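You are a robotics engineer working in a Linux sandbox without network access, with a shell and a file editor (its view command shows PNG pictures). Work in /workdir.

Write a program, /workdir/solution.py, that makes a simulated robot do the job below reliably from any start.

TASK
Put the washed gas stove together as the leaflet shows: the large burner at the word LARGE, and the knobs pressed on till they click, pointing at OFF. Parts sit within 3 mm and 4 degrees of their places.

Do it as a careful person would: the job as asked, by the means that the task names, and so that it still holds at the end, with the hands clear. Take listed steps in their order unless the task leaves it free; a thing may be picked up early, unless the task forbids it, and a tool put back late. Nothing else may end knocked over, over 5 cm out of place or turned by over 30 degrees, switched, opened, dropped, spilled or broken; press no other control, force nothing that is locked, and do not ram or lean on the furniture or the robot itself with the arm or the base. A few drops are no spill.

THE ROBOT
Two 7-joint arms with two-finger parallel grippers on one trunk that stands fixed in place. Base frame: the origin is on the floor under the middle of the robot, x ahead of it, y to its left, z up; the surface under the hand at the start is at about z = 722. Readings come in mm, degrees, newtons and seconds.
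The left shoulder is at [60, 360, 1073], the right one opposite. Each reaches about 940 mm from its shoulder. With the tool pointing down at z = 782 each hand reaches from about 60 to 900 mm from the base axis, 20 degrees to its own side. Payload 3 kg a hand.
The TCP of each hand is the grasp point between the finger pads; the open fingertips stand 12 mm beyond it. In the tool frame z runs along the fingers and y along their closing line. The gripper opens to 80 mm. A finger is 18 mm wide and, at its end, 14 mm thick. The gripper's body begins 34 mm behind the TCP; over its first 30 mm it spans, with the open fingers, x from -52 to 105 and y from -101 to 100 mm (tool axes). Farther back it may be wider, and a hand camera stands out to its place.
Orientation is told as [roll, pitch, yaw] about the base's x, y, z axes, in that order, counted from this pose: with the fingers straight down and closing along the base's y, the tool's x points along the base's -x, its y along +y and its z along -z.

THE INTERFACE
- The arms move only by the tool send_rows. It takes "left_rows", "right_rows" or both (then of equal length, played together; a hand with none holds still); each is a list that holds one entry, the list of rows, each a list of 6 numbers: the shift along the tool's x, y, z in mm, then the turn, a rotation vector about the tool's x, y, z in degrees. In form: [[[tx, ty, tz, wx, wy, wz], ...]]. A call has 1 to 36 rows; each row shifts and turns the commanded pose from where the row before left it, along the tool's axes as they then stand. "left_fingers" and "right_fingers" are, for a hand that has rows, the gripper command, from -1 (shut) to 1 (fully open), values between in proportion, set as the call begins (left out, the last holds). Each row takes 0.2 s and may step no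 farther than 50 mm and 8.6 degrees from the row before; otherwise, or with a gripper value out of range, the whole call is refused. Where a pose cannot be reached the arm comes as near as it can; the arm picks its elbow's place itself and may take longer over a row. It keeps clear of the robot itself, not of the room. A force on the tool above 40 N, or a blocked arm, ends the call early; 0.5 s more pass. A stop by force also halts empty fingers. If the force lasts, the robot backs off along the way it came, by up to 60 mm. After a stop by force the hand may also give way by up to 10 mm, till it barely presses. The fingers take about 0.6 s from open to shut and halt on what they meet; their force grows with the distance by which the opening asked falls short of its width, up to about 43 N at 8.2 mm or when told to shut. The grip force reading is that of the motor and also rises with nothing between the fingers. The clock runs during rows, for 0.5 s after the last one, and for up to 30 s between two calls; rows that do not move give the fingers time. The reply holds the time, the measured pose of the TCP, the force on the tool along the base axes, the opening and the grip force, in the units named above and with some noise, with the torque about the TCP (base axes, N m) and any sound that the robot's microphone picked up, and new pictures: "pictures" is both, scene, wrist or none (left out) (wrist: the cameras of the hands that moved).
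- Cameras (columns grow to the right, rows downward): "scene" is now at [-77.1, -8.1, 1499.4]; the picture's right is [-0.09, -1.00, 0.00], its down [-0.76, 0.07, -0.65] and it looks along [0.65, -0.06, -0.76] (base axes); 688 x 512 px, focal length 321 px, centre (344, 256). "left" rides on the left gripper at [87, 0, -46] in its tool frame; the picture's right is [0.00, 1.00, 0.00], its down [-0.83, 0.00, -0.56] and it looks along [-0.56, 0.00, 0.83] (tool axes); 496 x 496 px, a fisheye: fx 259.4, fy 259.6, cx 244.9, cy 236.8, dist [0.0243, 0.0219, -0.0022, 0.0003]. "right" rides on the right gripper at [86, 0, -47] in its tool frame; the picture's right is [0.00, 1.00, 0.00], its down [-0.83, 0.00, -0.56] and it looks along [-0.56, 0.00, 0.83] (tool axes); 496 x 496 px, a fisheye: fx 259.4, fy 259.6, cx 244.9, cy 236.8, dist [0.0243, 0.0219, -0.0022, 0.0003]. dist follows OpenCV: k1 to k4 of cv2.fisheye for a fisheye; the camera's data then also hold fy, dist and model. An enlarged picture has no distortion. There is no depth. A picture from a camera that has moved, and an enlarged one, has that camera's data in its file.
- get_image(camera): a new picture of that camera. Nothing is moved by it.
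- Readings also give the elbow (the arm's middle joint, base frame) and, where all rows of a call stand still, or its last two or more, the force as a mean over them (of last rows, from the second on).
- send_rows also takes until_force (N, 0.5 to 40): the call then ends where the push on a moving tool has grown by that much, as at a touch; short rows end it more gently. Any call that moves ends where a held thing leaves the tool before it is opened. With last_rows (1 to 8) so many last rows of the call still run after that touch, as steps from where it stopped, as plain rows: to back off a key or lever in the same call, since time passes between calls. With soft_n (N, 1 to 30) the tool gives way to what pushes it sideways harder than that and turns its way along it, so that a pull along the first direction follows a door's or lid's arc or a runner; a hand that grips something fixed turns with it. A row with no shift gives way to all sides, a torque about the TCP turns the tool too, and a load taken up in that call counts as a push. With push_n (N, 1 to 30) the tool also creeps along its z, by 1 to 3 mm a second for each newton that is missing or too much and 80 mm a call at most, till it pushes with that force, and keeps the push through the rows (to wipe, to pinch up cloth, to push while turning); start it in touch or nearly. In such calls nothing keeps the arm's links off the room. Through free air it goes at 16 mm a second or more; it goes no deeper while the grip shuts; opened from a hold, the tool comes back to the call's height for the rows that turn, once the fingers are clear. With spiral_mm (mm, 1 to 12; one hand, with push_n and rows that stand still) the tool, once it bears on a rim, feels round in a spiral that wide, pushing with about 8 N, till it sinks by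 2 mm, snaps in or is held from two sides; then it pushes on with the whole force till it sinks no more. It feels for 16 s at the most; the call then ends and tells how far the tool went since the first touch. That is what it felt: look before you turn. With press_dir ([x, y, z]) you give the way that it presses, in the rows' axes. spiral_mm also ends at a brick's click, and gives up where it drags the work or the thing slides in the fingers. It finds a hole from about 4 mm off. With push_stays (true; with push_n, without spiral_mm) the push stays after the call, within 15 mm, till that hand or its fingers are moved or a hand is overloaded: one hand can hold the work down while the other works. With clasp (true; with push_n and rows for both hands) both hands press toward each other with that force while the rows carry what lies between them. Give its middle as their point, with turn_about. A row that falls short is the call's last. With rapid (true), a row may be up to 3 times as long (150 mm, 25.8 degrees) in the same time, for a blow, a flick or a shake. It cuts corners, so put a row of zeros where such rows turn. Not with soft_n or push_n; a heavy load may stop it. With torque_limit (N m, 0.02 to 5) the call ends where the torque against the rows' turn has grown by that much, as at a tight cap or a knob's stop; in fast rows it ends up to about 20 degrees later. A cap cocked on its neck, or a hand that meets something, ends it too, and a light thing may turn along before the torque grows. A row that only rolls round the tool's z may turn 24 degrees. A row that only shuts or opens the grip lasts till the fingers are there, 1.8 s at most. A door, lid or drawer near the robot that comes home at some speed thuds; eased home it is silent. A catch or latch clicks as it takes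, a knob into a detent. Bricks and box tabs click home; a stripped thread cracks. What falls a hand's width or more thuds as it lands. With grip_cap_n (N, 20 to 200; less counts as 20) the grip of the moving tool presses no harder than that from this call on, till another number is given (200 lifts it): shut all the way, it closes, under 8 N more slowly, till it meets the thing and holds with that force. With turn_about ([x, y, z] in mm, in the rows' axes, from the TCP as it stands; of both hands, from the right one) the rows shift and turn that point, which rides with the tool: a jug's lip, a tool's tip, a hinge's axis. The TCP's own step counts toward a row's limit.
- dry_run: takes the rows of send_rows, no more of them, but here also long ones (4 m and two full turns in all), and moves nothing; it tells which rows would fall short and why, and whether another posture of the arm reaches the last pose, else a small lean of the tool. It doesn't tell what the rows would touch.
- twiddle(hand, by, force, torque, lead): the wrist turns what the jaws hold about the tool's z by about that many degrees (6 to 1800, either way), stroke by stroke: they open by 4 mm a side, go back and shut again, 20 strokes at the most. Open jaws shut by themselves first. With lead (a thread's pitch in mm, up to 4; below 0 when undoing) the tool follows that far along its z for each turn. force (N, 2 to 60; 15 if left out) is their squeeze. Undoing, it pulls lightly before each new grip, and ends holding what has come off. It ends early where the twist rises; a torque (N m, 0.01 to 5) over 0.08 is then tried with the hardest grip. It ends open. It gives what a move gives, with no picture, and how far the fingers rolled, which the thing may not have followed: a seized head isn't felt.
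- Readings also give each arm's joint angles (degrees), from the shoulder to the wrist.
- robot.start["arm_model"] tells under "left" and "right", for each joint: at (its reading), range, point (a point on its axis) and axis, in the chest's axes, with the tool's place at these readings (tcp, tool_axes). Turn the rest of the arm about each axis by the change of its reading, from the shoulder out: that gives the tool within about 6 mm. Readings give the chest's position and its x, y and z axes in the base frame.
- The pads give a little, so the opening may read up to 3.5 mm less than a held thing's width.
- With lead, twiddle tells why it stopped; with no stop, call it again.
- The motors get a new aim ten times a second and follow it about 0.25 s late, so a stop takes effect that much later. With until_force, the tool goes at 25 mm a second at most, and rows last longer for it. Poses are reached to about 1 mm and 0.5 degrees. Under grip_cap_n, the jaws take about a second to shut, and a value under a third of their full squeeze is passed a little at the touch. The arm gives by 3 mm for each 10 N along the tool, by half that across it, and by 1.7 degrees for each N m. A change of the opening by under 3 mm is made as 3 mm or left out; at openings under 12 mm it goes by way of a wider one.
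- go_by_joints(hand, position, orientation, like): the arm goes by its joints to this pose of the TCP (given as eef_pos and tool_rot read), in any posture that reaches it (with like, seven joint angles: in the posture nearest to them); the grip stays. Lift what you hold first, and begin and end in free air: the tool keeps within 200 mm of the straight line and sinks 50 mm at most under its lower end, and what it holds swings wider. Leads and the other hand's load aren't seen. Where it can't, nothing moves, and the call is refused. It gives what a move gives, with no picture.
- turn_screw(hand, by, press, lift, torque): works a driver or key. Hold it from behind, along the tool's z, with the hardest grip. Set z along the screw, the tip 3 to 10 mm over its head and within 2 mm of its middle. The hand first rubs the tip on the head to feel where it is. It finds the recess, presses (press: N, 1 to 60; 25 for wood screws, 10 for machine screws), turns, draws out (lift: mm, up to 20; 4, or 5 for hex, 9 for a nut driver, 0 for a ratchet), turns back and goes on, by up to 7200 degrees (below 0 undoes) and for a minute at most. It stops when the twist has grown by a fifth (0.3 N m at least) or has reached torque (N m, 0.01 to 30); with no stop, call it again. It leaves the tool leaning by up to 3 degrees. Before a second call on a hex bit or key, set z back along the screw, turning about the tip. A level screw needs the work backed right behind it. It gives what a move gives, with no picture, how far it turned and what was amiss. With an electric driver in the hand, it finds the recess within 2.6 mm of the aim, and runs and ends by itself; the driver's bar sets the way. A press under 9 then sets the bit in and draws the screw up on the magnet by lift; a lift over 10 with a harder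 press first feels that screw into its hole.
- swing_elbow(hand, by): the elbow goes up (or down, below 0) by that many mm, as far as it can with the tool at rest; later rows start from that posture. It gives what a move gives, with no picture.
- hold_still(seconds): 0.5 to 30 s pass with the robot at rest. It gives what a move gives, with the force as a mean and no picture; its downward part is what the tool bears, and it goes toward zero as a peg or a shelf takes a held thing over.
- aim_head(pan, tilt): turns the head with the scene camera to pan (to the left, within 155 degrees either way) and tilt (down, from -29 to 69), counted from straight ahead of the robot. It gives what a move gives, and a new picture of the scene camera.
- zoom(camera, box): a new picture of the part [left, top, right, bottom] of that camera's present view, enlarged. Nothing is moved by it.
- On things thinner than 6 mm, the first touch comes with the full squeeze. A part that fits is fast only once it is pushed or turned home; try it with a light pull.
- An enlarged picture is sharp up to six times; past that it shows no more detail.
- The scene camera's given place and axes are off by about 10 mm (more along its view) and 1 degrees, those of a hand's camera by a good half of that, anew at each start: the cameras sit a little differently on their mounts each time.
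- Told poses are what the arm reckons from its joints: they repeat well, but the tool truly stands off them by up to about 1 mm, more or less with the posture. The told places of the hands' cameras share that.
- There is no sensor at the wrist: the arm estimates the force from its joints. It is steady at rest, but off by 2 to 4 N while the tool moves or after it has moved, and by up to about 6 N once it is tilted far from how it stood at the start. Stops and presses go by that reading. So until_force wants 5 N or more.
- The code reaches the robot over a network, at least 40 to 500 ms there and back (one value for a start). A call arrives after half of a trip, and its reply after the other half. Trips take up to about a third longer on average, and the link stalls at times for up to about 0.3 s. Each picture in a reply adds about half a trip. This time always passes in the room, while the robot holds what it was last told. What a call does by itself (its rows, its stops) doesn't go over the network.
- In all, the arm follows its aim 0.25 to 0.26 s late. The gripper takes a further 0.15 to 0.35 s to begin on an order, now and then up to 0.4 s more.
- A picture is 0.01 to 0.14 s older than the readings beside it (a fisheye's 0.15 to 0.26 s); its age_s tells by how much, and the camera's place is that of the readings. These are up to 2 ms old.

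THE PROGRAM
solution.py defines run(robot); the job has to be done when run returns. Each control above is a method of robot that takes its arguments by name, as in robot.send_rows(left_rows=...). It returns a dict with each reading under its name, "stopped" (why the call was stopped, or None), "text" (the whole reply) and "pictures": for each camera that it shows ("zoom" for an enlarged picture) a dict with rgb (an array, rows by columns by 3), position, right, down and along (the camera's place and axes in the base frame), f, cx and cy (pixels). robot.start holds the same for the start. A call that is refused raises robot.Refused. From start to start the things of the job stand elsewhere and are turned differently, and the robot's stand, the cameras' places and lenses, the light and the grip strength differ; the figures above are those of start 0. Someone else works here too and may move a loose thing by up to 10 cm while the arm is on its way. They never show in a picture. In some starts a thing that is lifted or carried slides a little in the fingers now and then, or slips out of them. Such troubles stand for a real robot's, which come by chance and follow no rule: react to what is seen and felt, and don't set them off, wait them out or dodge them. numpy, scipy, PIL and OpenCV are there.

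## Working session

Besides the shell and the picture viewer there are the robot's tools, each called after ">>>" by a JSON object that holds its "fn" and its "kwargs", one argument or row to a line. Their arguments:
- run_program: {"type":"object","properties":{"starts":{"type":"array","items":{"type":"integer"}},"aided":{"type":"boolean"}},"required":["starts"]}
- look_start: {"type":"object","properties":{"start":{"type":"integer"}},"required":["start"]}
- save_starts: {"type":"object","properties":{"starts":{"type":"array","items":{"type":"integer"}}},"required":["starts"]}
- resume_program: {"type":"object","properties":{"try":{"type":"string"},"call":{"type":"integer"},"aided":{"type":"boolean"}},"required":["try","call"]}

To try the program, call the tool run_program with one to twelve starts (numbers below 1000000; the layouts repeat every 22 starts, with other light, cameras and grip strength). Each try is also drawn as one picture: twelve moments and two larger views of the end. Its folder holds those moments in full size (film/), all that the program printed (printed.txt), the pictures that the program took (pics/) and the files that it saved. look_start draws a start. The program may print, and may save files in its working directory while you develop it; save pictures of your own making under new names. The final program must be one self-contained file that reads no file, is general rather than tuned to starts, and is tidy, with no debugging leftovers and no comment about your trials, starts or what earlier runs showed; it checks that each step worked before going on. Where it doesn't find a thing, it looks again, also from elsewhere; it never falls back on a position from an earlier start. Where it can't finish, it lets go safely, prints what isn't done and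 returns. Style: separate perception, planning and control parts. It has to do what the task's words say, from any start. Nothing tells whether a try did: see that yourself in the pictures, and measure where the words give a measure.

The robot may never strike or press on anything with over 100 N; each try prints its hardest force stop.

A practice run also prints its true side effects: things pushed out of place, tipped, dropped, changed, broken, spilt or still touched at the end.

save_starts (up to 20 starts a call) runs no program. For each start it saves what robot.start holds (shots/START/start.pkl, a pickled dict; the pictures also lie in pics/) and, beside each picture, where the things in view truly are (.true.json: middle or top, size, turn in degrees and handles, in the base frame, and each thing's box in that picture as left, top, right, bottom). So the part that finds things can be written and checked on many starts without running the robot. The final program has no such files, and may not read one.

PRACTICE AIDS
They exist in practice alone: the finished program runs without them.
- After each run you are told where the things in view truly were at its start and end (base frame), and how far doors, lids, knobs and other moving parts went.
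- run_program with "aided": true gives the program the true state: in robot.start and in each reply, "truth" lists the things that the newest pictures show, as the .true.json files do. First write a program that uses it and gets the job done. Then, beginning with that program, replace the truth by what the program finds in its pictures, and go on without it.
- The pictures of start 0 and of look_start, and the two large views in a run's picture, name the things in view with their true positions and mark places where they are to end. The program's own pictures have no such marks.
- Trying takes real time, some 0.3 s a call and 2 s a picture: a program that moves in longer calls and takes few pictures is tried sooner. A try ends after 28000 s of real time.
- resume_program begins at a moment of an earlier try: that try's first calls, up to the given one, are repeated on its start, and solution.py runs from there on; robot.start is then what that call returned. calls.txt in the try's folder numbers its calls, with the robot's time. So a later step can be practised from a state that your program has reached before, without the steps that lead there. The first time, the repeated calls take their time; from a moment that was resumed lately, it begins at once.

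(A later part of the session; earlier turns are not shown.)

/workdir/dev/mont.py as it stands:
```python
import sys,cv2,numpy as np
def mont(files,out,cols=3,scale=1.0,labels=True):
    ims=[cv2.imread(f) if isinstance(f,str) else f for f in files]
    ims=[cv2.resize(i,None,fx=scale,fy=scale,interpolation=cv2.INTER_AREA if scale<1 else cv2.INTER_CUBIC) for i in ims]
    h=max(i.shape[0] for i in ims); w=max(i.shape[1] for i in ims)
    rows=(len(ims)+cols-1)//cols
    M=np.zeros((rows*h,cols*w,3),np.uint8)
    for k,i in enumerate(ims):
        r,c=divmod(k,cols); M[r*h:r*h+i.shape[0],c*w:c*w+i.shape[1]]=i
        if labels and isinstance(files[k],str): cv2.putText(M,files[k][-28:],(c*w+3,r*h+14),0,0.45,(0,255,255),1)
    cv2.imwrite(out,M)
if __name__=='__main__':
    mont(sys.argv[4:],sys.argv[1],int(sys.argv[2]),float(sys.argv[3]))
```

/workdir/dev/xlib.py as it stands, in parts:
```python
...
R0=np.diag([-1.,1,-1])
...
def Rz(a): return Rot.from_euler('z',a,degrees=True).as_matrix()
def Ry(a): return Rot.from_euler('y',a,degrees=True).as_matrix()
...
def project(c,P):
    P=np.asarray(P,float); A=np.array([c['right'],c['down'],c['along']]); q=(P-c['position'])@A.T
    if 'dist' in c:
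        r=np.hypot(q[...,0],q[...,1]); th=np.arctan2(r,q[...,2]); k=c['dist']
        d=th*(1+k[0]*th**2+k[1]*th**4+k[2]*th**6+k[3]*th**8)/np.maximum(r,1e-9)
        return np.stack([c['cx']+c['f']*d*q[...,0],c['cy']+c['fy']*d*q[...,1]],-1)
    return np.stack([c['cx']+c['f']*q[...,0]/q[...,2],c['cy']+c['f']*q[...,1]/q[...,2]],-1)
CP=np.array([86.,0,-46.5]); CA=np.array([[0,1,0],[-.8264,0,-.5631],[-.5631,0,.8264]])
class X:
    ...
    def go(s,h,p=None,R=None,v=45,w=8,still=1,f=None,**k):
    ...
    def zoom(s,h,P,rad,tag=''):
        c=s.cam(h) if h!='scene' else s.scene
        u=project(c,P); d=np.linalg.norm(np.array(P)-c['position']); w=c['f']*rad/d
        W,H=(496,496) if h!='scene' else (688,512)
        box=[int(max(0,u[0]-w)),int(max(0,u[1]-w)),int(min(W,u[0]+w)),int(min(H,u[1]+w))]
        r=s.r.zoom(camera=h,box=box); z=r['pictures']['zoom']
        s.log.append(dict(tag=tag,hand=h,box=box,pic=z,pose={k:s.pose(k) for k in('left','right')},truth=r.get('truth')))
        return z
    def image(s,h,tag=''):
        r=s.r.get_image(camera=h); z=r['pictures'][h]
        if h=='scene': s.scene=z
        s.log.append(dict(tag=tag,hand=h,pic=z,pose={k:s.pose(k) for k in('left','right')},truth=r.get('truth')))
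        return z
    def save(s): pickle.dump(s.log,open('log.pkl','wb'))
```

```bash
cd /workdir; ls runs/008_start0; cat > dev/showlog.py <<'E'
import sys,pickle,cv2,numpy as np
sys.path.insert(0,'/workdir/dev')
from mont import mont
L=pickle.load(open(sys.argv[1]+'/log.pkl','rb'))
idx=[int(a) for a in sys.argv[4:]] or range(len(L))
ims=[]
for i in idx:
    e=L[i]; im=e['pic']['rgb'][...,::-1].copy()
    im=(255*(im/255.)**0.7).astype(np.uint8)
    cv2.putText(im,f"{i} {e['tag']}",(4,16),0,0.55,(0,255,255),1); ims.append(im)
mont(ims,'/workdir/dev/m0.png',int(sys.argv[2]),float(sys.argv[3]))
E
python3 - <<'E'
import pickle
L=pickle.load(open('/workdir/runs/008_start0/log.pkl','rb'))
for i,e in enumerate(L[:6]): print(i,e['tag'],e.get('box'),{k:(v if k!='rgb' else v.shape) for k,v in e['pic'].items()})
print(len(L),[ [t['name'] for t in e['truth']] for e in L[9:11]])
print(L[9]['truth'],L[14]['truth'])
E
python3 dev/showlog.py runs/008_start0 3 1 0 1 2 3 7 8 9 11 12
```

```text
calls.txt
film
film.png
log.pkl
pics
printed.txt
solution.py
0 pan top [111, 0, 376, 213] {'position': array([590. , 419.7, 904.6]), 'right': array([-0.0031,  1.    ,  0.0016]), 'down': array([0.8263, 0.0016, 0.5633]), 'along': array([ 0.5633,  0.0031, -0.8263]), 'f': 325.3, 'cx': 251.0, 'cy': 484.7, 'age_s': 0.239, 'rgb': (496, 496, 3)}
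1 pan side [135, 167, 353, 385] {'position': array([444.6, 419.1, 885.3]), 'right': array([-0.0032,  1.    ,  0.0014]), 'down': array([0.8261, 0.0019, 0.5636]), 'along': array([ 0.5635,  0.003 , -0.8261]), 'f': 499.7, 'cx': 250.1, 'cy': 151.8, 'age_s': 0.219, 'rgb': (496, 496, 3)}
2 collar [202, 233, 287, 318] {'position': array([444.7, 419.1, 885.3]), 'right': array([-0.0028,  1.    ,  0.0014]), 'down': array([0.8264, 0.0015, 0.5632]), 'along': array([ 0.5632,  0.0028, -0.8264]), 'f': 1456.6, 'cx': 250.2, 'cy': 22.0, 'age_s': 0.235, 'rgb': (496, 496, 3)}
3 Lcap [378, 168, 469, 259] {'position': array([444.7, 419.1, 885.3]), 'right': array([-0.0028,  1.    ,  0.0014]), 'down': array([0.8264, 0.0015, 0.5631]), 'along': array([ 0.5631,  0.0028, -0.8264]), 'f': 841.7, 'cx': -471.0, 'cy': 349.2, 'age_s': 0.232, 'rgb': (496, 496, 3)}
4 Lbase [89, 350, 144, 405] {'position': array([444.7, 419.1, 885.4]), 'right': array([-0.0028,  1.    ,  0.0014]), 'down': array([0.8264, 0.0016, 0.5631]), 'along': array([ 0.5631,  0.0028, -0.8264]), 'f': 1367.4, 'cx': 1083.3, 'cy': -666.0, 'age_s': 0.224, 'rgb': (496, 496, 3)}
5  None {'position': array([444.8, 419.1, 885.4]), 'right': array([-0.0029,  1.    ,  0.0014]), 'down': array([0.8264, 0.0016, 0.5632]), 'along': array([ 0.5631,  0.0028, -0.8264]), 'f': 259.4, 'cx': 244.9, 'cy': 236.8, 'fy': 259.6, 'dist': array([ 0.0243,  0.0219, -0.0022,  0.0003]), 'model': 'fisheye', 'age_s': 0.221, 'rgb': (496, 496, 3)}
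21 [['drip pan', 'large burner base', 'large flame ring', 'large burner cap', 'pan support', 'drip pan', 'small burner base', 'small flame ring', 'small burner cap', 'pan support', 'drip pan', 'small burner base', 'small flame ring', 'small burner cap', 'pan support', 'stove knob'], ['drip pan', 'large burner base', 'large flame ring', 'large burner cap', 'pan support', 'drip pan', 'small burner base', 'small flame ring', 'small burner cap', 'pan support', 'drip pan', 'small burner base', 'small flame ring', 'small burner cap', 'pan support', 'stove knob']]
[{'name': 'drip pan', 'centre': [380.0, 336.0, 729.0], 'size': [151.0, 151.0, 14.0], 'yaw': -90.0, 'tilt': 0, 'foot_top_z': [722.0, 736.0]}, {'name': 'large burner base', 'centre': [799.0, 230.0, 738.0], 'size': [68.0, 68.0, 33.0], 'yaw': -93.0, 'tilt': 0, 'foot_top_z': [722.0, 755.0]}, {'name': 'large flame ring', 'centre': [763.0, -74.0, 730.0], 'size': [67.0, 67.0, 17.0], 'yaw': 156.0, 'tilt': 0, 'foot_top_z': [722.0, 739.0]}, {'name': 'large burner cap', 'centre': [529.0, 562.0, 730.0], 'size': [60.0, 60.0, 16.0], 'yaw': 88.0, 'tilt': 0, 'foot_top_z': [722.0, 738.0]}, {'name': 'pan support', 'centre': [400.0, -453.0, 753.0], 'size': [138.0, 138.0, 62.0], 'yaw': -147.0, 'tilt': 0, 'foot_top_z': [722.0, 784.0]}, {'name': 'drip pan', 'centre': [591.0, 419.0, 729.0], 'size': [151.0, 151.0, 14.0], 'yaw': -179.0, 'tilt': 0, 'foot_top_z': [722.0, 736.0]}, {'name': 'small burner base', 'centre': [793.0, 132.0, 738.0], 'size': [54.0, 54.0, 33.0], 'yaw': -97.0, 'tilt': 0, 'foot_top_z': [722.0, 755.0]}, {'name': 'small flame ring', 'centre': [824.0, -206.0, 730.0], 'size': [53.0, 53.0, 17.0], 'yaw': -114.0, 'tilt': 0, 'foot_top_z': [722.0, 739.0]}, {'name': 'small burner cap', 'centre': [436.0, 478.0, 730.0], 'size': [46.0,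 46.0, 16.0], 'yaw': -20.0, 'tilt': 0, 'foot_top_z': [722.0, 738.0]}, {'name': 'pan support', 'centre': [611.0, -476.0, 753.0], 'size': [138.0, 138.0, 62.0], 'yaw': -78.0, 'tilt': 0, 'foot_top_z': [722.0, 784.0]}, {'name': 'drip pan', 'centre': [814.0, 434.0, 729.0], 'size': [151.0, 151.0, 14.0], 'yaw': 16.0, 'tilt': 0, 'foot_top_z': [722.0, 736.0]}, {'name': 'small burner base', 'centre': [792.0, 39.0, 738.0], 'size': [54.0, 54.0, 33.0], 'yaw': -96.0, 'tilt': 0, 'foot_top_z': [722.0, 755.0]}, {'name': 'small flame ring', 'centre': [921.0, -224.0, 730.0], 'size': [53.0, 53.0, 17.0], 'yaw': -14.0, 'tilt': 0, 'foot_top_z': [722.0, 739.0]}, {'name': 'small burner cap', 'centre': [626.0, 600.0, 730.0], 'size': [46.0, 46.0, 16.0], 'yaw': -106.0, 'tilt': 0, 'foot_top_z': [722.0, 738.0]}, {'name': 'pan support', 'centre': [810.0, -479.0, 753.0], 'size': [138.0, 138.0, 62.0], 'yaw': -154.0, 'tilt': 0, 'foot_top_z': [722.0, 784.0]}, {'name': 'stove knob', 'centre': [364.0, -636.0, 736.0], 'size': [38.0, 38.0, 29.0], 'yaw': -96.0, 'tilt': 0, 'foot_top_z': [722.0, 751.0]}] [{'name': 'drip pan', 'centre': [380.0, 336.0, 729.0], 'size': [151.0, 151.0, 14.0], 'yaw': -90.0, 'tilt': 0, 'foot_top_z': [722.0, 736.0]}, {'name': 'large burner base', 'centre': [799.0, 230.0, 738.0], 'size': [68.0, 68.0, 33.0], 'yaw': -93.0, 'tilt': 0, 'foot_top_z': [722.0, 755.0]}, {'name': 'large flame ring', 'centre': [763.0, -74.0, 730.0], 'size': [67.0, 67.0, 17.0], 'yaw': 156.0, 'tilt': 0, 'foot_top_z': [722.0, 739.0]}, {'name': 'large burner cap', 'centre': [529.0, 562.0, 730.0], 'size': [60.0, 60.0, 16.0], 'yaw': 88.0, 'tilt': 0, 'foot_top_z': [722.0, 738.0]}, {'name': 'pan support', 'centre': [400.0, -453.0, 753.0], 'size': [138.0, 138.0, 62.0], 'yaw': -147.0, 'tilt': 0, 'foot_top_z': [722.0, 784.0]},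 {'name': 'drip pan', 'centre': [591.0, 419.0, 729.0], 'size': [151.0, 151.0, 14.0], 'yaw': -179.0, 'tilt': 0, 'foot_top_z': [722.0, 736.0]}, {'name': 'small burner base', 'centre': [793.0, 132.0, 738.0], 'size': [54.0, 54.0, 33.0], 'yaw': -97.0, 'tilt': 0, 'foot_top_z': [722.0, 755.0]}, {'name': 'small flame ring', 'centre': [824.0, -206.0, 730.0], 'size': [53.0, 53.0, 17.0], 'yaw': -114.0, 'tilt': 0, 'foot_top_z': [722.0, 739.0]}, {'name': 'small burner cap', 'centre': [436.0, 478.0, 730.0], 'size': [46.0, 46.0, 16.0], 'yaw': -20.0, 'tilt': 0, 'foot_top_z': [722.0, 738.0]}, {'name': 'pan support', 'centre': [611.0, -476.0, 753.0], 'size': [138.0, 138.0, 62.0], 'yaw': -78.0, 'tilt': 0, 'foot_top_z': [722.0, 784.0]}, {'name': 'drip pan', 'centre': [814.0, 434.0, 729.0], 'size': [151.0, 151.0, 14.0], 'yaw': 16.0, 'tilt': 0, 'foot_top_z': [722.0, 736.0]}, {'name': 'small burner base', 'centre': [792.0, 39.0, 738.0], 'size': [54.0, 54.0, 33.0], 'yaw': -96.0, 'tilt': 0, 'foot_top_z': [722.0, 755.0]}, {'name': 'small flame ring', 'centre': [921.0, -224.0, 730.0], 'size': [53.0, 53.0, 17.0], 'yaw': -14.0, 'tilt': 0, 'foot_top_z': [722.0, 739.0]}, {'name': 'small burner cap', 'centre': [626.0, 600.0, 730.0], 'size': [46.0, 46.0, 16.0], 'yaw': -106.0, 'tilt': 0, 'foot_top_z': [722.0, 738.0]}, {'name': 'pan support', 'centre': [810.0, -479.0, 753.0], 'size': [138.0, 138.0, 62.0], 'yaw': -154.0, 'tilt': 0, 'foot_top_z': [722.0, 784.0]}, {'name': 'stove knob', 'centre': [364.0, -636.0, 736.0], 'size': [38.0, 38.0, 29.0], 'yaw': -96.0, 'tilt': 0, 'foot_top_z': [722.0, 751.0]}]
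```

View /workdir/dev/m0.png

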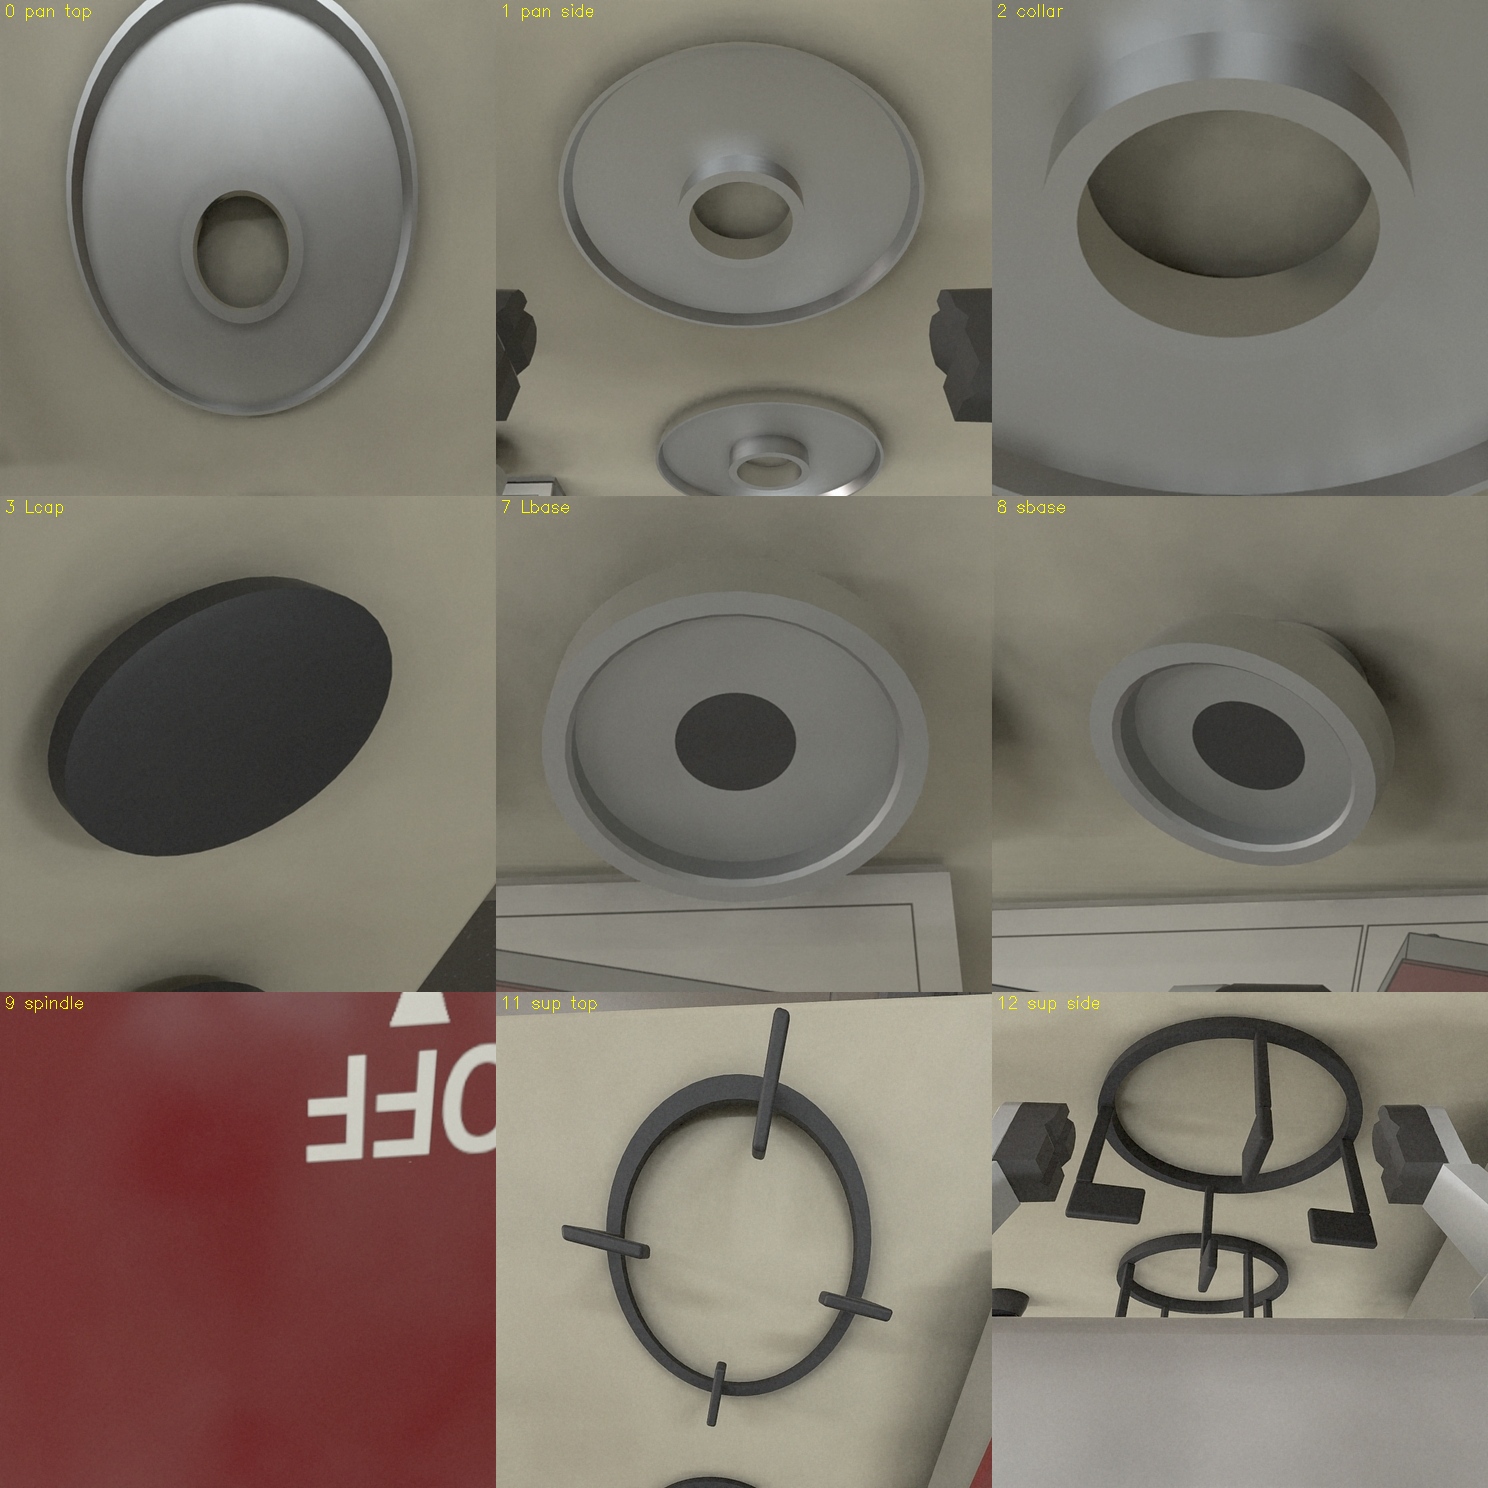

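```bash
cd /workdir; python3 dev/showlog.py runs/008_start0 3 1 14 15 10 17 19 20
```

```text
(no output)
```

View /workdir/dev/m0.png

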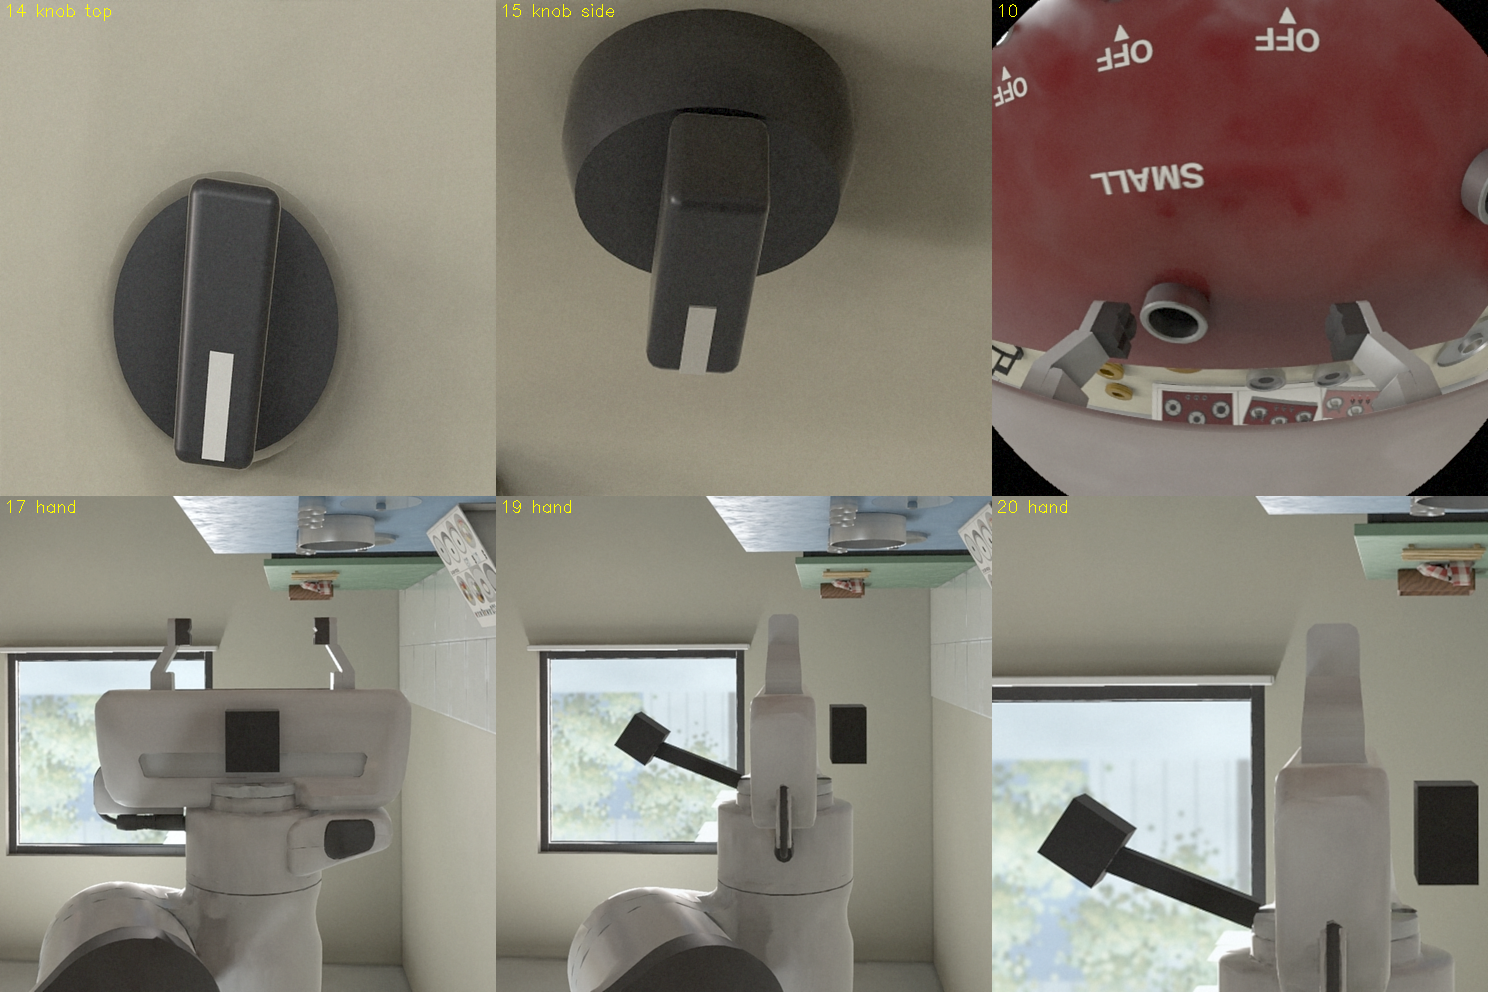

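```bash
cd /workdir; cat > dev/e2.py <<'E'
def run(robot):
    x=X(robot)
    C=np.array([455,-35,782.])
    def look(h,P,yaw,tilt,dist,off,rad,tag):
        # off: angle of the line of sight from the tool axis
        R=Rz(yaw)@Ry(tilt)@R0
        d=R@[-np.sin(np.radians(off)),0,np.cos(np.radians(off))]
        x.go(h,P-dist*d-R@CP,R); x.zoom(h,P,rad,tag)
    for h,o,s in(('left','right',1),('right','left',-1)):
        x.go(o,[400,-s*560,1050],R0)
        for yaw,tilt,dist,off in[(0,0,220,30),(0,0,330,15),(0,-20,240,20),(0,25,200,35),(s*50,0,220,30),(-s*60,0,220,30),(-s*120,0,220,30),(-s*120,20,220,30),(-s*180,0,220,30),(-s*180,20,220,20),(-s*90,0,300,35)]:
            look(h,C,yaw,tilt,dist,off,85,'cal')
            x.image(h,'calf')
        look(h,np.array([545,s*195-45,790.]),0,0,200,25,40,'socket'); x.zoom(h,[450,s*195-45,782],150,'corner')
        look(h,np.array([545,s*195-45,790.]),-s*90,0,200,45,40,'socket')
        look(h,np.array([615,-45,790.]),-s*90,0,200,45,40,'socket')
        look(h,np.array([615,-45,790.]),0,0,200,25,40,'socket')
        look(h,np.array([410,-40,790.]),0,0,150,45,30,'spindle')
        look(h,np.array([410,-40,790.]),-s*90,0,150,45,30,'spindle')
        look(h,np.array([410,-40,790.]),-s*180,0,150,45,30,'spindle')
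        look(h,np.array([410,-40,790.]),-s*90,20,150,22,30,'spindle')
        x.go(h,[650,s*130-30,1000],R0); x.image(h,'over'); x.zoom(h,[800,s*130-30,750],220,'back')
        x.go(h,[350,s*130-30,900],R0); x.image(h,'over'); x.zoom(h,[380,s*200-30,750],120,'front')
    r=robot.dry_run(right_rows=[[[-300,0,0,0,0,0],[-300,0,0,0,0,0],[0,0,0,0,0,170]]]); print(r)
    r=robot.dry_run(right_rows=[[[-100,0,0,0,0,0],[0,0,0,0,0,170]]]); print(r)
    r=robot.dry_run(right_rows=[[[-100,0,0,0,0,0],[0,0,0,0,0,-170]]]); print(r)
    x.save()
E
cat dev/xlib.py dev/e2.py | sed 's/^        print(h,.t.,s.last/        0 and print(h,"t",s.last/' > solution.py
```

```text
(no output)
```

>>> {"fn": "run_program", "kwargs": {
  "starts": [0],
  "aided": true
}}

```text
start 0: the program ran to its end; ended at 132 s after 117 calls; force stops 0; side effects: none; picture: runs/009_start0/film.png
truly, at the start (base frame, mm): drip pan middle [380.0, 336.0, 729.0], turned -90.0 degrees; large burner base middle [799.0, 230.0, 738.0], turned -93.0 degrees; large flame ring middle [763.0, -74.0, 730.0], turned 156.0 degrees; large burner cap middle [529.0, 562.0, 730.0], turned 88.0 degrees; pan support middle [400.0, -453.0, 753.0], turned -147.0 degrees; drip pan middle [591.0, 419.0, 729.0], turned -179.0 degrees; small burner base middle [793.0, 132.0, 738.0], turned -97.0 degrees; small flame ring middle [824.0, -206.0, 730.0], turned -114.0 degrees; small burner cap middle [436.0, 478.0, 730.0], turned -20.0 degrees; pan support middle [611.0, -476.0, 753.0], turned -78.0 degrees; drip pan middle [814.0, 434.0, 729.0], turned 16.0 degrees; small burner base middle [792.0, 39.0, 738.0], turned -96.0 degrees; small flame ring middle [921.0, -224.0, 730.0], turned -14.0 degrees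; small burner cap middle [626.0, 600.0, 730.0], turned -106.0 degrees; pan support middle [810.0, -479.0, 753.0], turned -154.0 degrees; stove knob middle [364.0, -636.0, 736.0], turned -96.0 degrees
truly, at the end (base frame, mm): drip pan middle [380.0, 336.0, 729.0], turned -90.0 degrees; large burner base middle [799.0, 230.0, 738.0], turned -93.0 degrees; large flame ring middle [763.0, -74.0, 730.0], turned 156.0 degrees; large burner cap middle [529.0, 562.0, 730.0], turned 88.0 degrees; pan support middle [400.0, -453.0, 753.0], turned -147.0 degrees; drip pan middle [591.0, 419.0, 729.0], turned -179.0 degrees; small burner base middle [793.0, 132.0, 738.0], turned -97.0 degrees; small flame ring middle [824.0, -206.0, 730.0], turned -114.0 degrees; small burner cap middle [436.0, 478.0, 730.0], turned -20.0 degrees; pan support middle [611.0, -476.0, 753.0], turned -78.0 degrees; drip pan middle [814.0, 434.0, 729.0], turned 16.0 degrees; small burner base middle [792.0, 39.0, 738.0], turned -96.0 degrees; small flame ring middle [921.0, -224.0, 730.0], turned -14.0 degrees; small burner cap middle [626.0, 600.0, 730.0], turned -106.0 degrees; pan support middle [810.0, -479.0, 753.0], turned -154.0 degrees; stove knob middle [364.0, -636.0, 736.0], turned -96.0 degrees
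9.0], 'yaw': -96.0, 'tilt': 0, 'foot_top_z': [722.0, 751.0]}], 'pictures': {}}
{'stopped': None, 'text': 'every row is in reach', 'every row is in reach': '', 'truth': [{'name': 'drip pan', 'centre': [380.0, 336.0, 729.0], 'size': [151.0, 151.0, 14.0], 'yaw': -90.0, 'tilt': 0, 'foot_top_z': [722.0, 736.0]}, {'name': 'large burner base', 'centre': [799.0, 230.0, 738.0], 'size': [68.0, 68.0, 33.0], 'yaw': -93.0, 'tilt': 0, 'foot_top_z': [722.0, 755.0]}, {'name': 'large flame ring', 'centre': [763.0, -74.0, 730.0], 'size': [67.0, 67.0, 17.0], 'yaw': 156.0, 'tilt': 0, 'foot_top_z': [722.0, 739.0]}, {'name': 'large burner cap', 'centre': [529.0, 562.0, 730.0], 'size': [60.0, 60.0, 16.0], 'yaw': 88.0, 'tilt': 0, 'foot_top_z': [722.0, 738.0]}, {'name': 'pan support', 'centre': [400.0, -453.0, 753.0], 'size': [138.0, 138.0, 62.0], 'yaw': -147.0, 'tilt': 0, 'foot_top_z': [722.0, 784.0]}, {'name': 'drip pan', 'centre': [591.0, 419.0, 729.0], 'size': [151.0, 151.0, 14.0], 'yaw': -179.0, 'tilt': 0, 'foot_top_z': [722.0, 736.0]}, {'name': 'small burner base', 'centre': [793.0, 132.0, 738.0], 'size': [54.0, 54.0, 33.0], 'yaw': -97.0, 'tilt': 0, 'foot_top_z': [722.0, 755.0]}, {'name': 'small flame ring', 'centre': [824.0, -206.0, 730.0], 'size': [53.0, 53.0, 17.0], 'yaw': -114.0, 'tilt': 0, 'foot_top_z': [722.0, 739.0]}, {'name': 'small burner cap', 'centre': [436.0, 478.0, 730.0], 'size': [46.0, 46.0, 16.0], 'yaw': -20.0, 'tilt': 0, 'foot_top_z': [722.0, 738.0]}, {'name': 'pan support', 'centre': [611.0, -476.0, 753.0], 'size': [138.0, 138.0, 62.0], 'yaw': -78.0, 'tilt': 0, 'foot_top_z': [722.0, 784.0]}, {'name': 'drip pan', 'centre': [814.0, 434.0, 729.0], 'size': [151.0, 151.0, 14.0], 'yaw': 16.0, 'tilt': 0, 'foot_top_z': [722.0, 736.0]}, {'name': 'small burner base', 'centre': [792.0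, 39.0, 738.0], 'size': [54.0, 54.0, 33.0], 'yaw': -96.0, 'tilt': 0, 'foot_top_z': [722.0, 755.0]}, {'name': 'small flame ring', 'centre': [921.0, -224.0, 730.0], 'size': [53.0, 53.0, 17.0], 'yaw': -14.0, 'tilt': 0, 'foot_top_z': [722.0, 739.0]}, {'name': 'small burner cap', 'centre': [626.0, 600.0, 730.0], 'size': [46.0, 46.0, 16.0], 'yaw': -106.0, 'tilt': 0, 'foot_top_z': [722.0, 738.0]}, {'name': 'pan support', 'centre': [810.0, -479.0, 753.0], 'size': [138.0, 138.0, 62.0], 'yaw': -154.0, 'tilt': 0, 'foot_top_z': [722.0, 784.0]}, {'name': 'stove knob', 'centre': [364.0, -636.0, 736.0], 'size': [38.0, 38.0, 29.0], 'yaw': -96.0, 'tilt': 0, 'foot_top_z': [722.0, 751.0]}], 'pictures': {}}
```

```bash
cd /workdir; cut -c1-700 runs/009_start0/printed.txt | sed 's/.truth.*//' | head -30; python3 dev/showlog.py runs/009_start0 4 0.75 0 6 16 22 23 27 29 30 31 32 33 34
```

```text
{'stopped': None, 'text': 'right hand would fall short: row 2, 3 (row 2: the arm is stretched; short by 109.0 mm and 0.0 degrees; no clear posture reaches the last pose from here)', 'right hand would fall short': 'row 2, 3 (row 2: the arm is stretched; short by 109.0 mm and 0.0 degrees; no clear posture reaches the last pose from here)', 
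{'stopped': None, 'text': 'right hand would fall short: row 2 (row 2: joint 2, 7 at its end (1 is at the shoulder); short by 1.0 mm and 27.0 degrees; another posture of the arm reaches the last pose)', 'right hand would fall short': 'row 2 (row 2: joint 2, 7 at its end (1 is at the shoulder); short by 1.0 mm and 27.0 degrees; another posture of the arm reaches the last pose)', 
{'stopped': None, 'text': 'every row is in reach', 'every row is in reach': '', 
```

View /workdir/dev/m0.png

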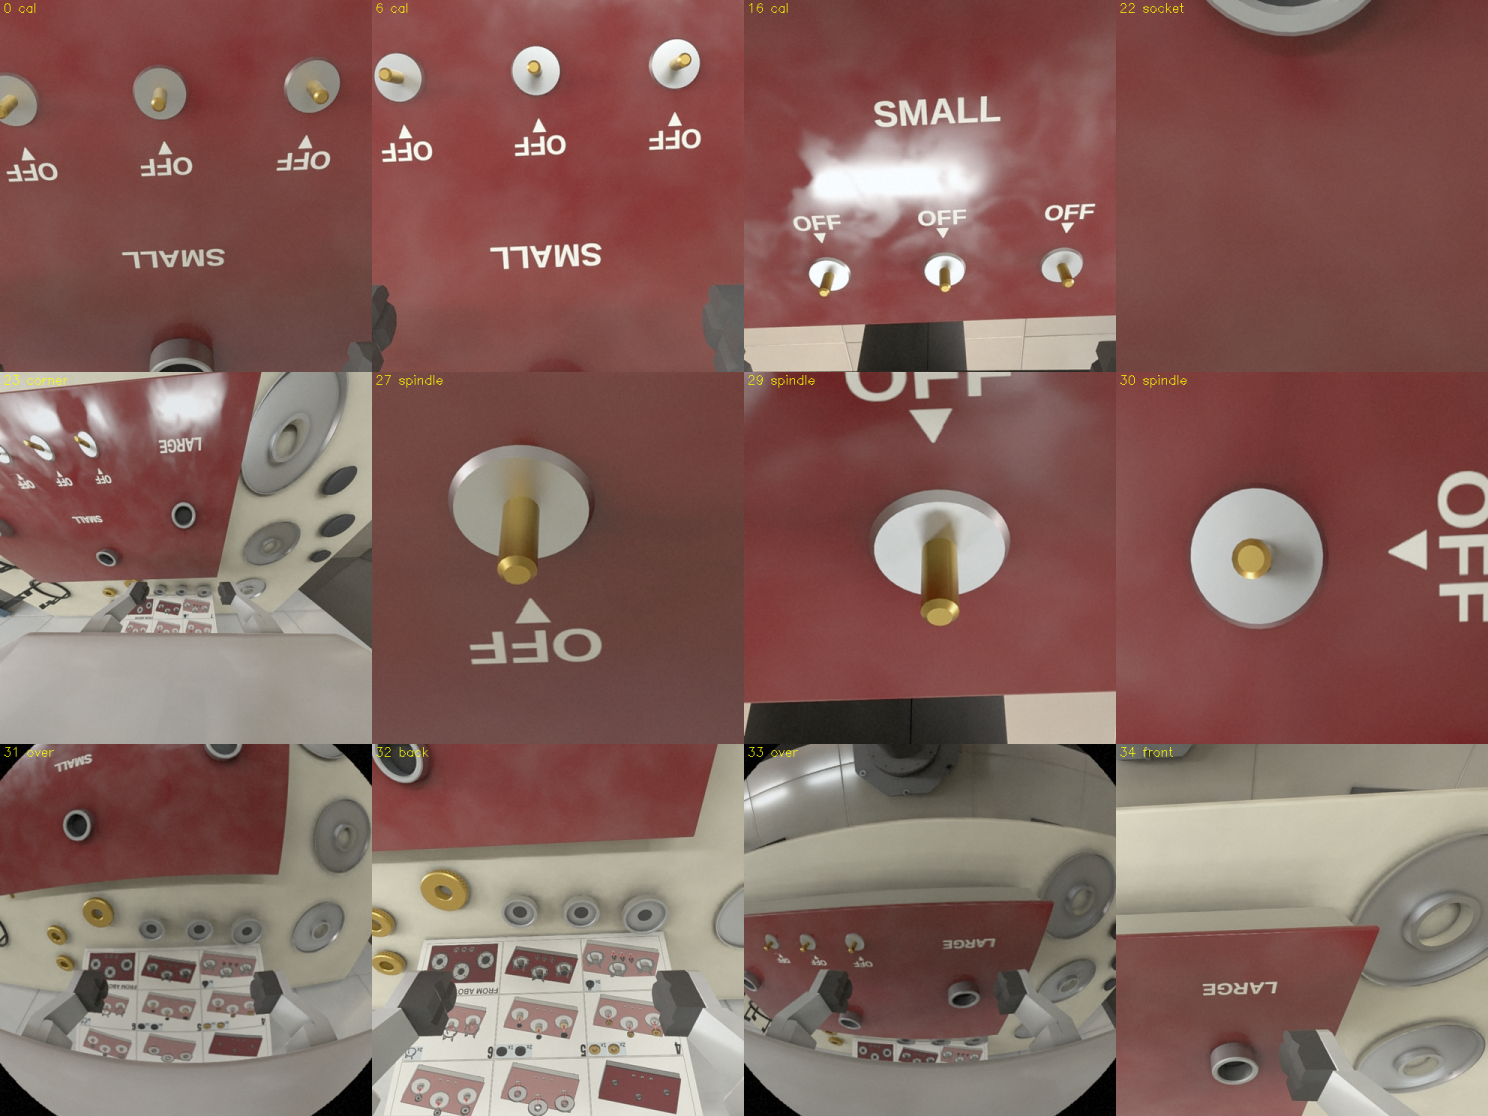

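```bash
cd /workdir; cat > dev/ba.py <<'E'
import pickle,numpy as np,cv2,sys
sys.path.insert(0,'/workdir/dev')
from xlib import *
from scipy.optimize import least_squares
from scipy import ndimage as ni
np.set_printoptions(suppress=True,precision=3,linewidth=150)
def fix(c,d):
    c=dict(c); A=np.array([c['right'],c['down'],c['along']]); U,_,V=np.linalg.svd(A); A=U@V
    c['position']=c['position']+A.T@d[:3]; A=Rot.from_rotvec(d[3:6],degrees=True).as_matrix()@A
    c['right'],c['down'],c['along']=A
    if len(d)>6:
        c['f']=c['f']*(1+d[6]/100)
        if 'fy' in c: c['fy']=c['fy']*(1+d[6]/100)
    o=d[7] if len(d)>7 else -0.5
    c['cx']+=o; c['cy']+=o
    return c
def ortho(c,cen,half,res,yaw=0,img=None):
    hx,hy=np.broadcast_to(half,2)
    a=np.arange(-round(hx/res),round(hx/res)+1)*res; b=np.arange(-round(hy/res),round(hy/res)+1)*res
    X,Y=np.meshgrid(-a,-b,indexing='ij'); P=np.stack([X,Y,0*X],-1)@Rz(yaw).T+cen
    u=project(c,P).astype(np.float32)
    return cv2.remap(c['rgb'] if img is None else img,u[...,0],u[...,1],cv2.INTER_CUBIC)
def hp(im):
    g=im[...,1].astype(np.float32); return cv2.GaussianBlur(g,(0,0),1.5)-cv2.GaussianBlur(g,(0,0),5)
def match(ref,c,P,half,search,res=0.25):
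    T=hp(ortho(ref,P,half,res)); I=hp(ortho(c,P,np.array(half)+search,res))
    m=cv2.matchTemplate(I,T,cv2.TM_CCOEFF_NORMED); i,j=np.unravel_index(m[1:-1,1:-1].argmax(),m[1:-1,1:-1].shape); i+=1;j+=1
    di=.5*(m[i-1,j]-m[i+1,j])/(m[i-1,j]-2*m[i,j]+m[i+1,j]); dj=.5*(m[i,j-1]-m[i,j+1])/(m[i,j-1]-2*m[i,j]+m[i,j+1])
    return P-np.array([i+di-(m.shape[0]-1)/2,j+dj-(m.shape[1]-1)/2,0])*res,m[i,j]
def calib(V,P0,halves,nd=6,verbose=True):
    d=np.zeros(nd); P=np.array(P0,float)
    for it in range(3):
        ref=fix(V[0],d); obs=[]
        for k,v in enumerate(V):
            c=fix(v,d)
            for j in range(len(P)):
                Q,s=match(ref,c,P[j],halves[j],22 if it==0 else 3)
                if s>0.8: obs.append((k,j,project(c,Q),s))
        def res(x):
            cs=[fix(v,x[:nd]) for v in V]; PP=x[nd:].reshape(-1,3)
            return np.concatenate([(project(cs[k],PP[j])-u)/cs[k]['f']*np.linalg.norm(PP[j]-cs[k]['position']) for k,j,u,s in obs])
        r=least_squares(res,np.r_[d,P.ravel()]); d=r.x[:nd]; P=r.x[nd:].reshape(-1,3)
    if verbose: print('n',len(obs),'rms',np.sqrt((r.fun**2).mean()).round(3),'d',d,'P',P.mean(0))
    return d,P,obs,r.fun.reshape(-1,2)
if __name__=='__main__':
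    L=pickle.load(open('runs/009_start0/log.pkl','rb'))
    from mont import mont
    mont([ortho(L[i]['pic'],np.array([455,-35,782.]),100,0.4)[...,::-1] for i in (2,37)],'dev/m0.png',2)
    for i in (0,2,4,16,35,37,51):
        e=L[i]; p,R=e['pose'][e['hand']]; c=e['pic']; print(R.T@(c['position']-p),R.T@c['along'],R.T@c['right'])
E
python3 dev/ba.py
```

```text
[ 86.1   0.3 -46.2] [-0.563  0.003  0.826] [ 0.003  1.    -0.001]
[ 86.4     0.351 -45.8  ] [-0.563  0.002  0.826] [ 0.001  1.    -0.001]
[ 86.115   0.231 -46.135] [-0.562  0.004  0.827] [ 0.003  1.    -0.003]
[ 86.1     0.288 -45.599] [-0.561  0.001  0.828] [0.004 1.    0.001]
[ 86.9    -2.586 -49.396] [-0.563  0.003  0.826] [ 0.002  1.    -0.003]
[ 86.2  -2.1 -48.4] [-0.563  0.003  0.826] [ 0.002  1.    -0.002]
[ 86.211  -2.251 -48.751] [-0.561  0.     0.828] [0.002 1.    0.001]
```

View /workdir/dev/m0.png

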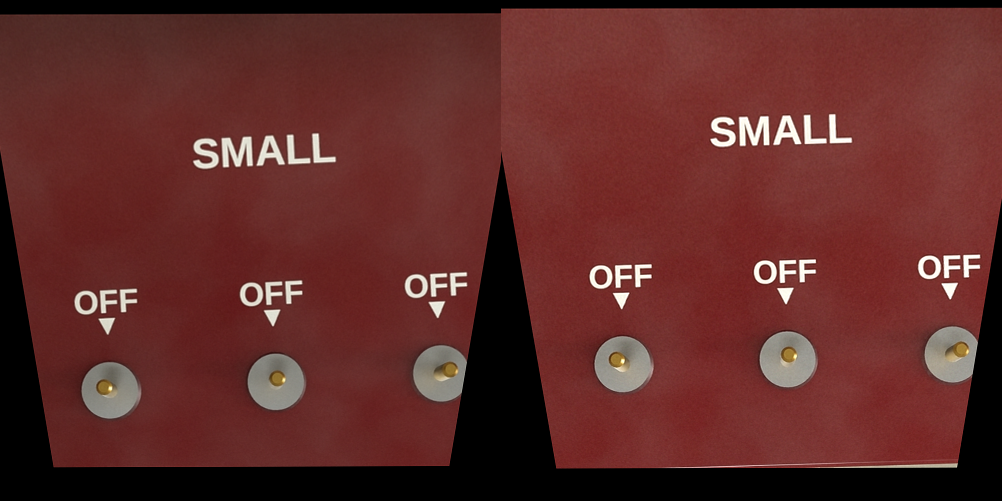

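```bash
cd /workdir; cat > dev/ba1.py <<'E'
from ba import *
L=pickle.load(open('/workdir/runs/009_start0/log.pkl','rb'))
def w(u,v): return [455-(v-250)*.4,-35-(u-250)*.4,782]
P0=[w(106,309),w(271,301),w(436,293),w(264,151)]; H=[(14,17)]*3+[(11,33)]
D={}
for h in('left','right'):
    V=[e['pic'] for e in L if e['tag']=='cal' and e['hand']==h]; V[0],V[1]=V[1],V[0]
    for nd in(8,7,6):
        d,P,obs,r=calib(V,P0,H,nd)
    D[h]=d
    print(P)
    for k in range(len(V)):
        m=[i for i,o in enumerate(obs) if o[0]==k]; print(k,len(m),r[m].mean(0),r[m].std(0),np.round([obs[i][3] for i in m],2))
    for sub in([0,1,5,8,3],[0,3,6,9],[0,2,3,6,9],[0,3,4,7]):
        calib([V[i] for i in sub],P0,H)
    F=[e['pic'] for e in L if e['tag']=='calf' and e['hand']==h]; F[0],F[1]=F[1],F[0]
    for k in (0,1,3,5):
        c=fix(F[k],d); print('fish vs zoom',[(project(c,match(fix(V[k],d),c,P[j],H[j],3)[0])-project(c,P[j])).round(2) for j in range(4)])
pickle.dump(D,open('/workdir/dev/cal0.pkl','wb'))
E
cd dev; python3 ba1.py
```

```text
n 44 rms 0.206 d [ 4.427  7.872 -2.419 -0.216  0.84  -0.37   0.003 -0.561] P [452.068 -41.364 794.229]
n 44 rms 0.206 d [ 4.448  7.893 -2.413 -0.216  0.84  -0.371  0.001] P [451.887 -41.544 794.229]
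n 44 rms 0.206 d [ 4.448  7.892 -2.41  -0.216  0.84  -0.37 ] P [451.893 -41.545 794.229]
[[ 434.653   22.774  794.324]
 [ 437.228  -42.016  794.204]
 [ 439.783 -107.083  794.098]
 [ 495.908  -39.853  794.29 ]]
0 4 [ 0.12  -0.011] [0.033 0.048] [1. 1. 1. 1.]
1 4 [ 0.035 -0.366] [0.019 0.024] [0.99 0.98 0.99 0.99]
2 4 [-0.346  0.129] [0.061 0.033] [0.99 0.99 0.98 0.99]
3 4 [0.358 0.023] [0.123 0.093] [0.99 0.99 0.99 0.98]
4 4 [-0.139 -0.136] [0.073 0.052] [0.99 1.   0.99 0.99]
5 4 [0.103 0.152] [0.033 0.067] [1.   0.99 0.99 0.99]
6 4 [ 0.011 -0.124] [0.075 0.066] [0.96 0.98 0.94 0.98]
7 4 [0.181 0.165] [0.02 0.07] [0.99 0.99 0.99 0.99]
8 4 [-0.428  0.218] [0.075 0.066] [0.98 0.96 0.99 0.99]
9 4 [ 0.157 -0.089] [0.13  0.086] [0.98 1.   0.99 1.  ]
10 4 [-0.059  0.041] [0.094 0.055] [0.99 0.99 0.99 0.99]
n 20 rms 0.178 d [ 3.299  8.143 -2.387 -0.222  0.511  0.02 ] P [452.096 -41.956 794.598]
n 16 rms 0.103 d [ 5.24   8.068 -1.972 -0.29   1.023 -0.467] P [451.859 -41.967 794.015]
n 20 rms 0.169 d [ 3.67   8.017 -1.91  -0.288  0.569 -0.066] P [451.901 -41.579 794.151]
n 16 rms 0.115 d [ 2.589  8.422 -1.575 -0.353  0.257  0.228] P [451.901 -41.655 794.751]
fish vs zoom [array([-0.22, -0.01]), array([-0.17, -0.09]), array([-0.11, -0.01]), array([-0.17, -0.16])]
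fish vs zoom [array([-0.07, -0.33]), array([-0.1 , -0.33]), array([-0.08, -0.31]), array([-0.1 , -0.32])]
fish vs zoom [array([-0.24, -0.27]), array([-0.16, -0.32]), array([ 0.04, -0.31]), array([-0.19, -0.41])]
fish vs zoom [array([-0.23, -0.16]), array([-0.28, -0.25]), array([-0.35, -0.29]), array([-0.33, -0.2 ])]
n 44 rms 0.144 d [  5.759  -1.11  -10.512   0.374  -0.224   0.555  -0.341  -0.787] P [443.778 -36.371 794.673]
n 44 rms 0.144 d [  5.873  -1.005 -10.479   0.376  -0.223   0.551  -0.354] P [443.574 -36.562 794.679]
n 44 rms 0.146 d [  5.884  -0.891 -11.319   0.346  -0.219   0.55 ] P [443.541 -36.573 794.654]
[[ 424.618   27.999  794.658]
 [ 428.691  -37.455  794.628]
 [ 432.646 -102.874  794.591]
 [ 488.208  -33.961  794.737]]
0 4 [ 0.058 -0.039] [0.043 0.037] [0.99 0.99 0.99 1.  ]
1 4 [0.097 0.028] [0.145 0.072] [0.97 0.98 0.97 0.99]
2 4 [-0.345  0.012] [0.076 0.017] [0.93 0.95 0.97 0.98]
3 4 [ 0.239 -0.098] [0.071 0.037] [0.98 0.98 0.97 0.98]
4 4 [-0.112 -0.055] [0.051 0.076] [0.97 0.98 0.98 0.99]
5 4 [0.013 0.131] [0.087 0.065] [0.97 0.98 0.97 0.98]
6 4 [-0.201 -0.154] [0.064 0.042] [0.95 0.91 0.85 0.99]
7 4 [0.033 0.113] [0.071 0.01 ] [0.94 0.95 0.96 0.99]
8 4 [-0.004 -0.028] [0.089 0.024] [0.87 0.93 0.95 0.98]
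9 4 [0.237 0.043] [0.068 0.054] [0.95 0.98 0.96 0.99]
10 4 [-0.015  0.051] [0.055 0.055] [0.97 0.98 0.97 0.98]
n 20 rms 0.067 d [  4.63   -0.922 -10.909   0.288  -0.575   0.968] P [443.542 -36.847 794.218]
n 16 rms 0.101 d [  7.417  -0.846 -10.777   0.324   0.193   0.172] P [443.54  -36.764 795.033]
n 20 rms 0.167 d [  5.506  -0.684 -10.635   0.263  -0.332   0.652] P [443.51  -36.48  794.676]
n 16 rms 0.063 d [  5.107  -0.977 -11.229   0.352  -0.434   0.816] P [443.743 -36.825 794.393]
fish vs zoom [array([-0.26, -0.37]), array([-0.2 , -0.28]), array([-0.14, -0.16]), array([-0.18, -0.26])]
fish vs zoom [array([-0.37, -0.32]), array([-0.28, -0.25]), array([-0.08, -0.13]), array([-0.19, -0.27])]
fish vs zoom [array([-0.24, -0.52]), array([-0.41, -0.42]), array([-0.44, -0.4 ]), array([-0.4 , -0.31])]
fish vs zoom [array([ 0.12, -0.3 ]), array([-0.16, -0.19]), array([-0.19, -0.01]), array([-0.05, -0.11])]
```

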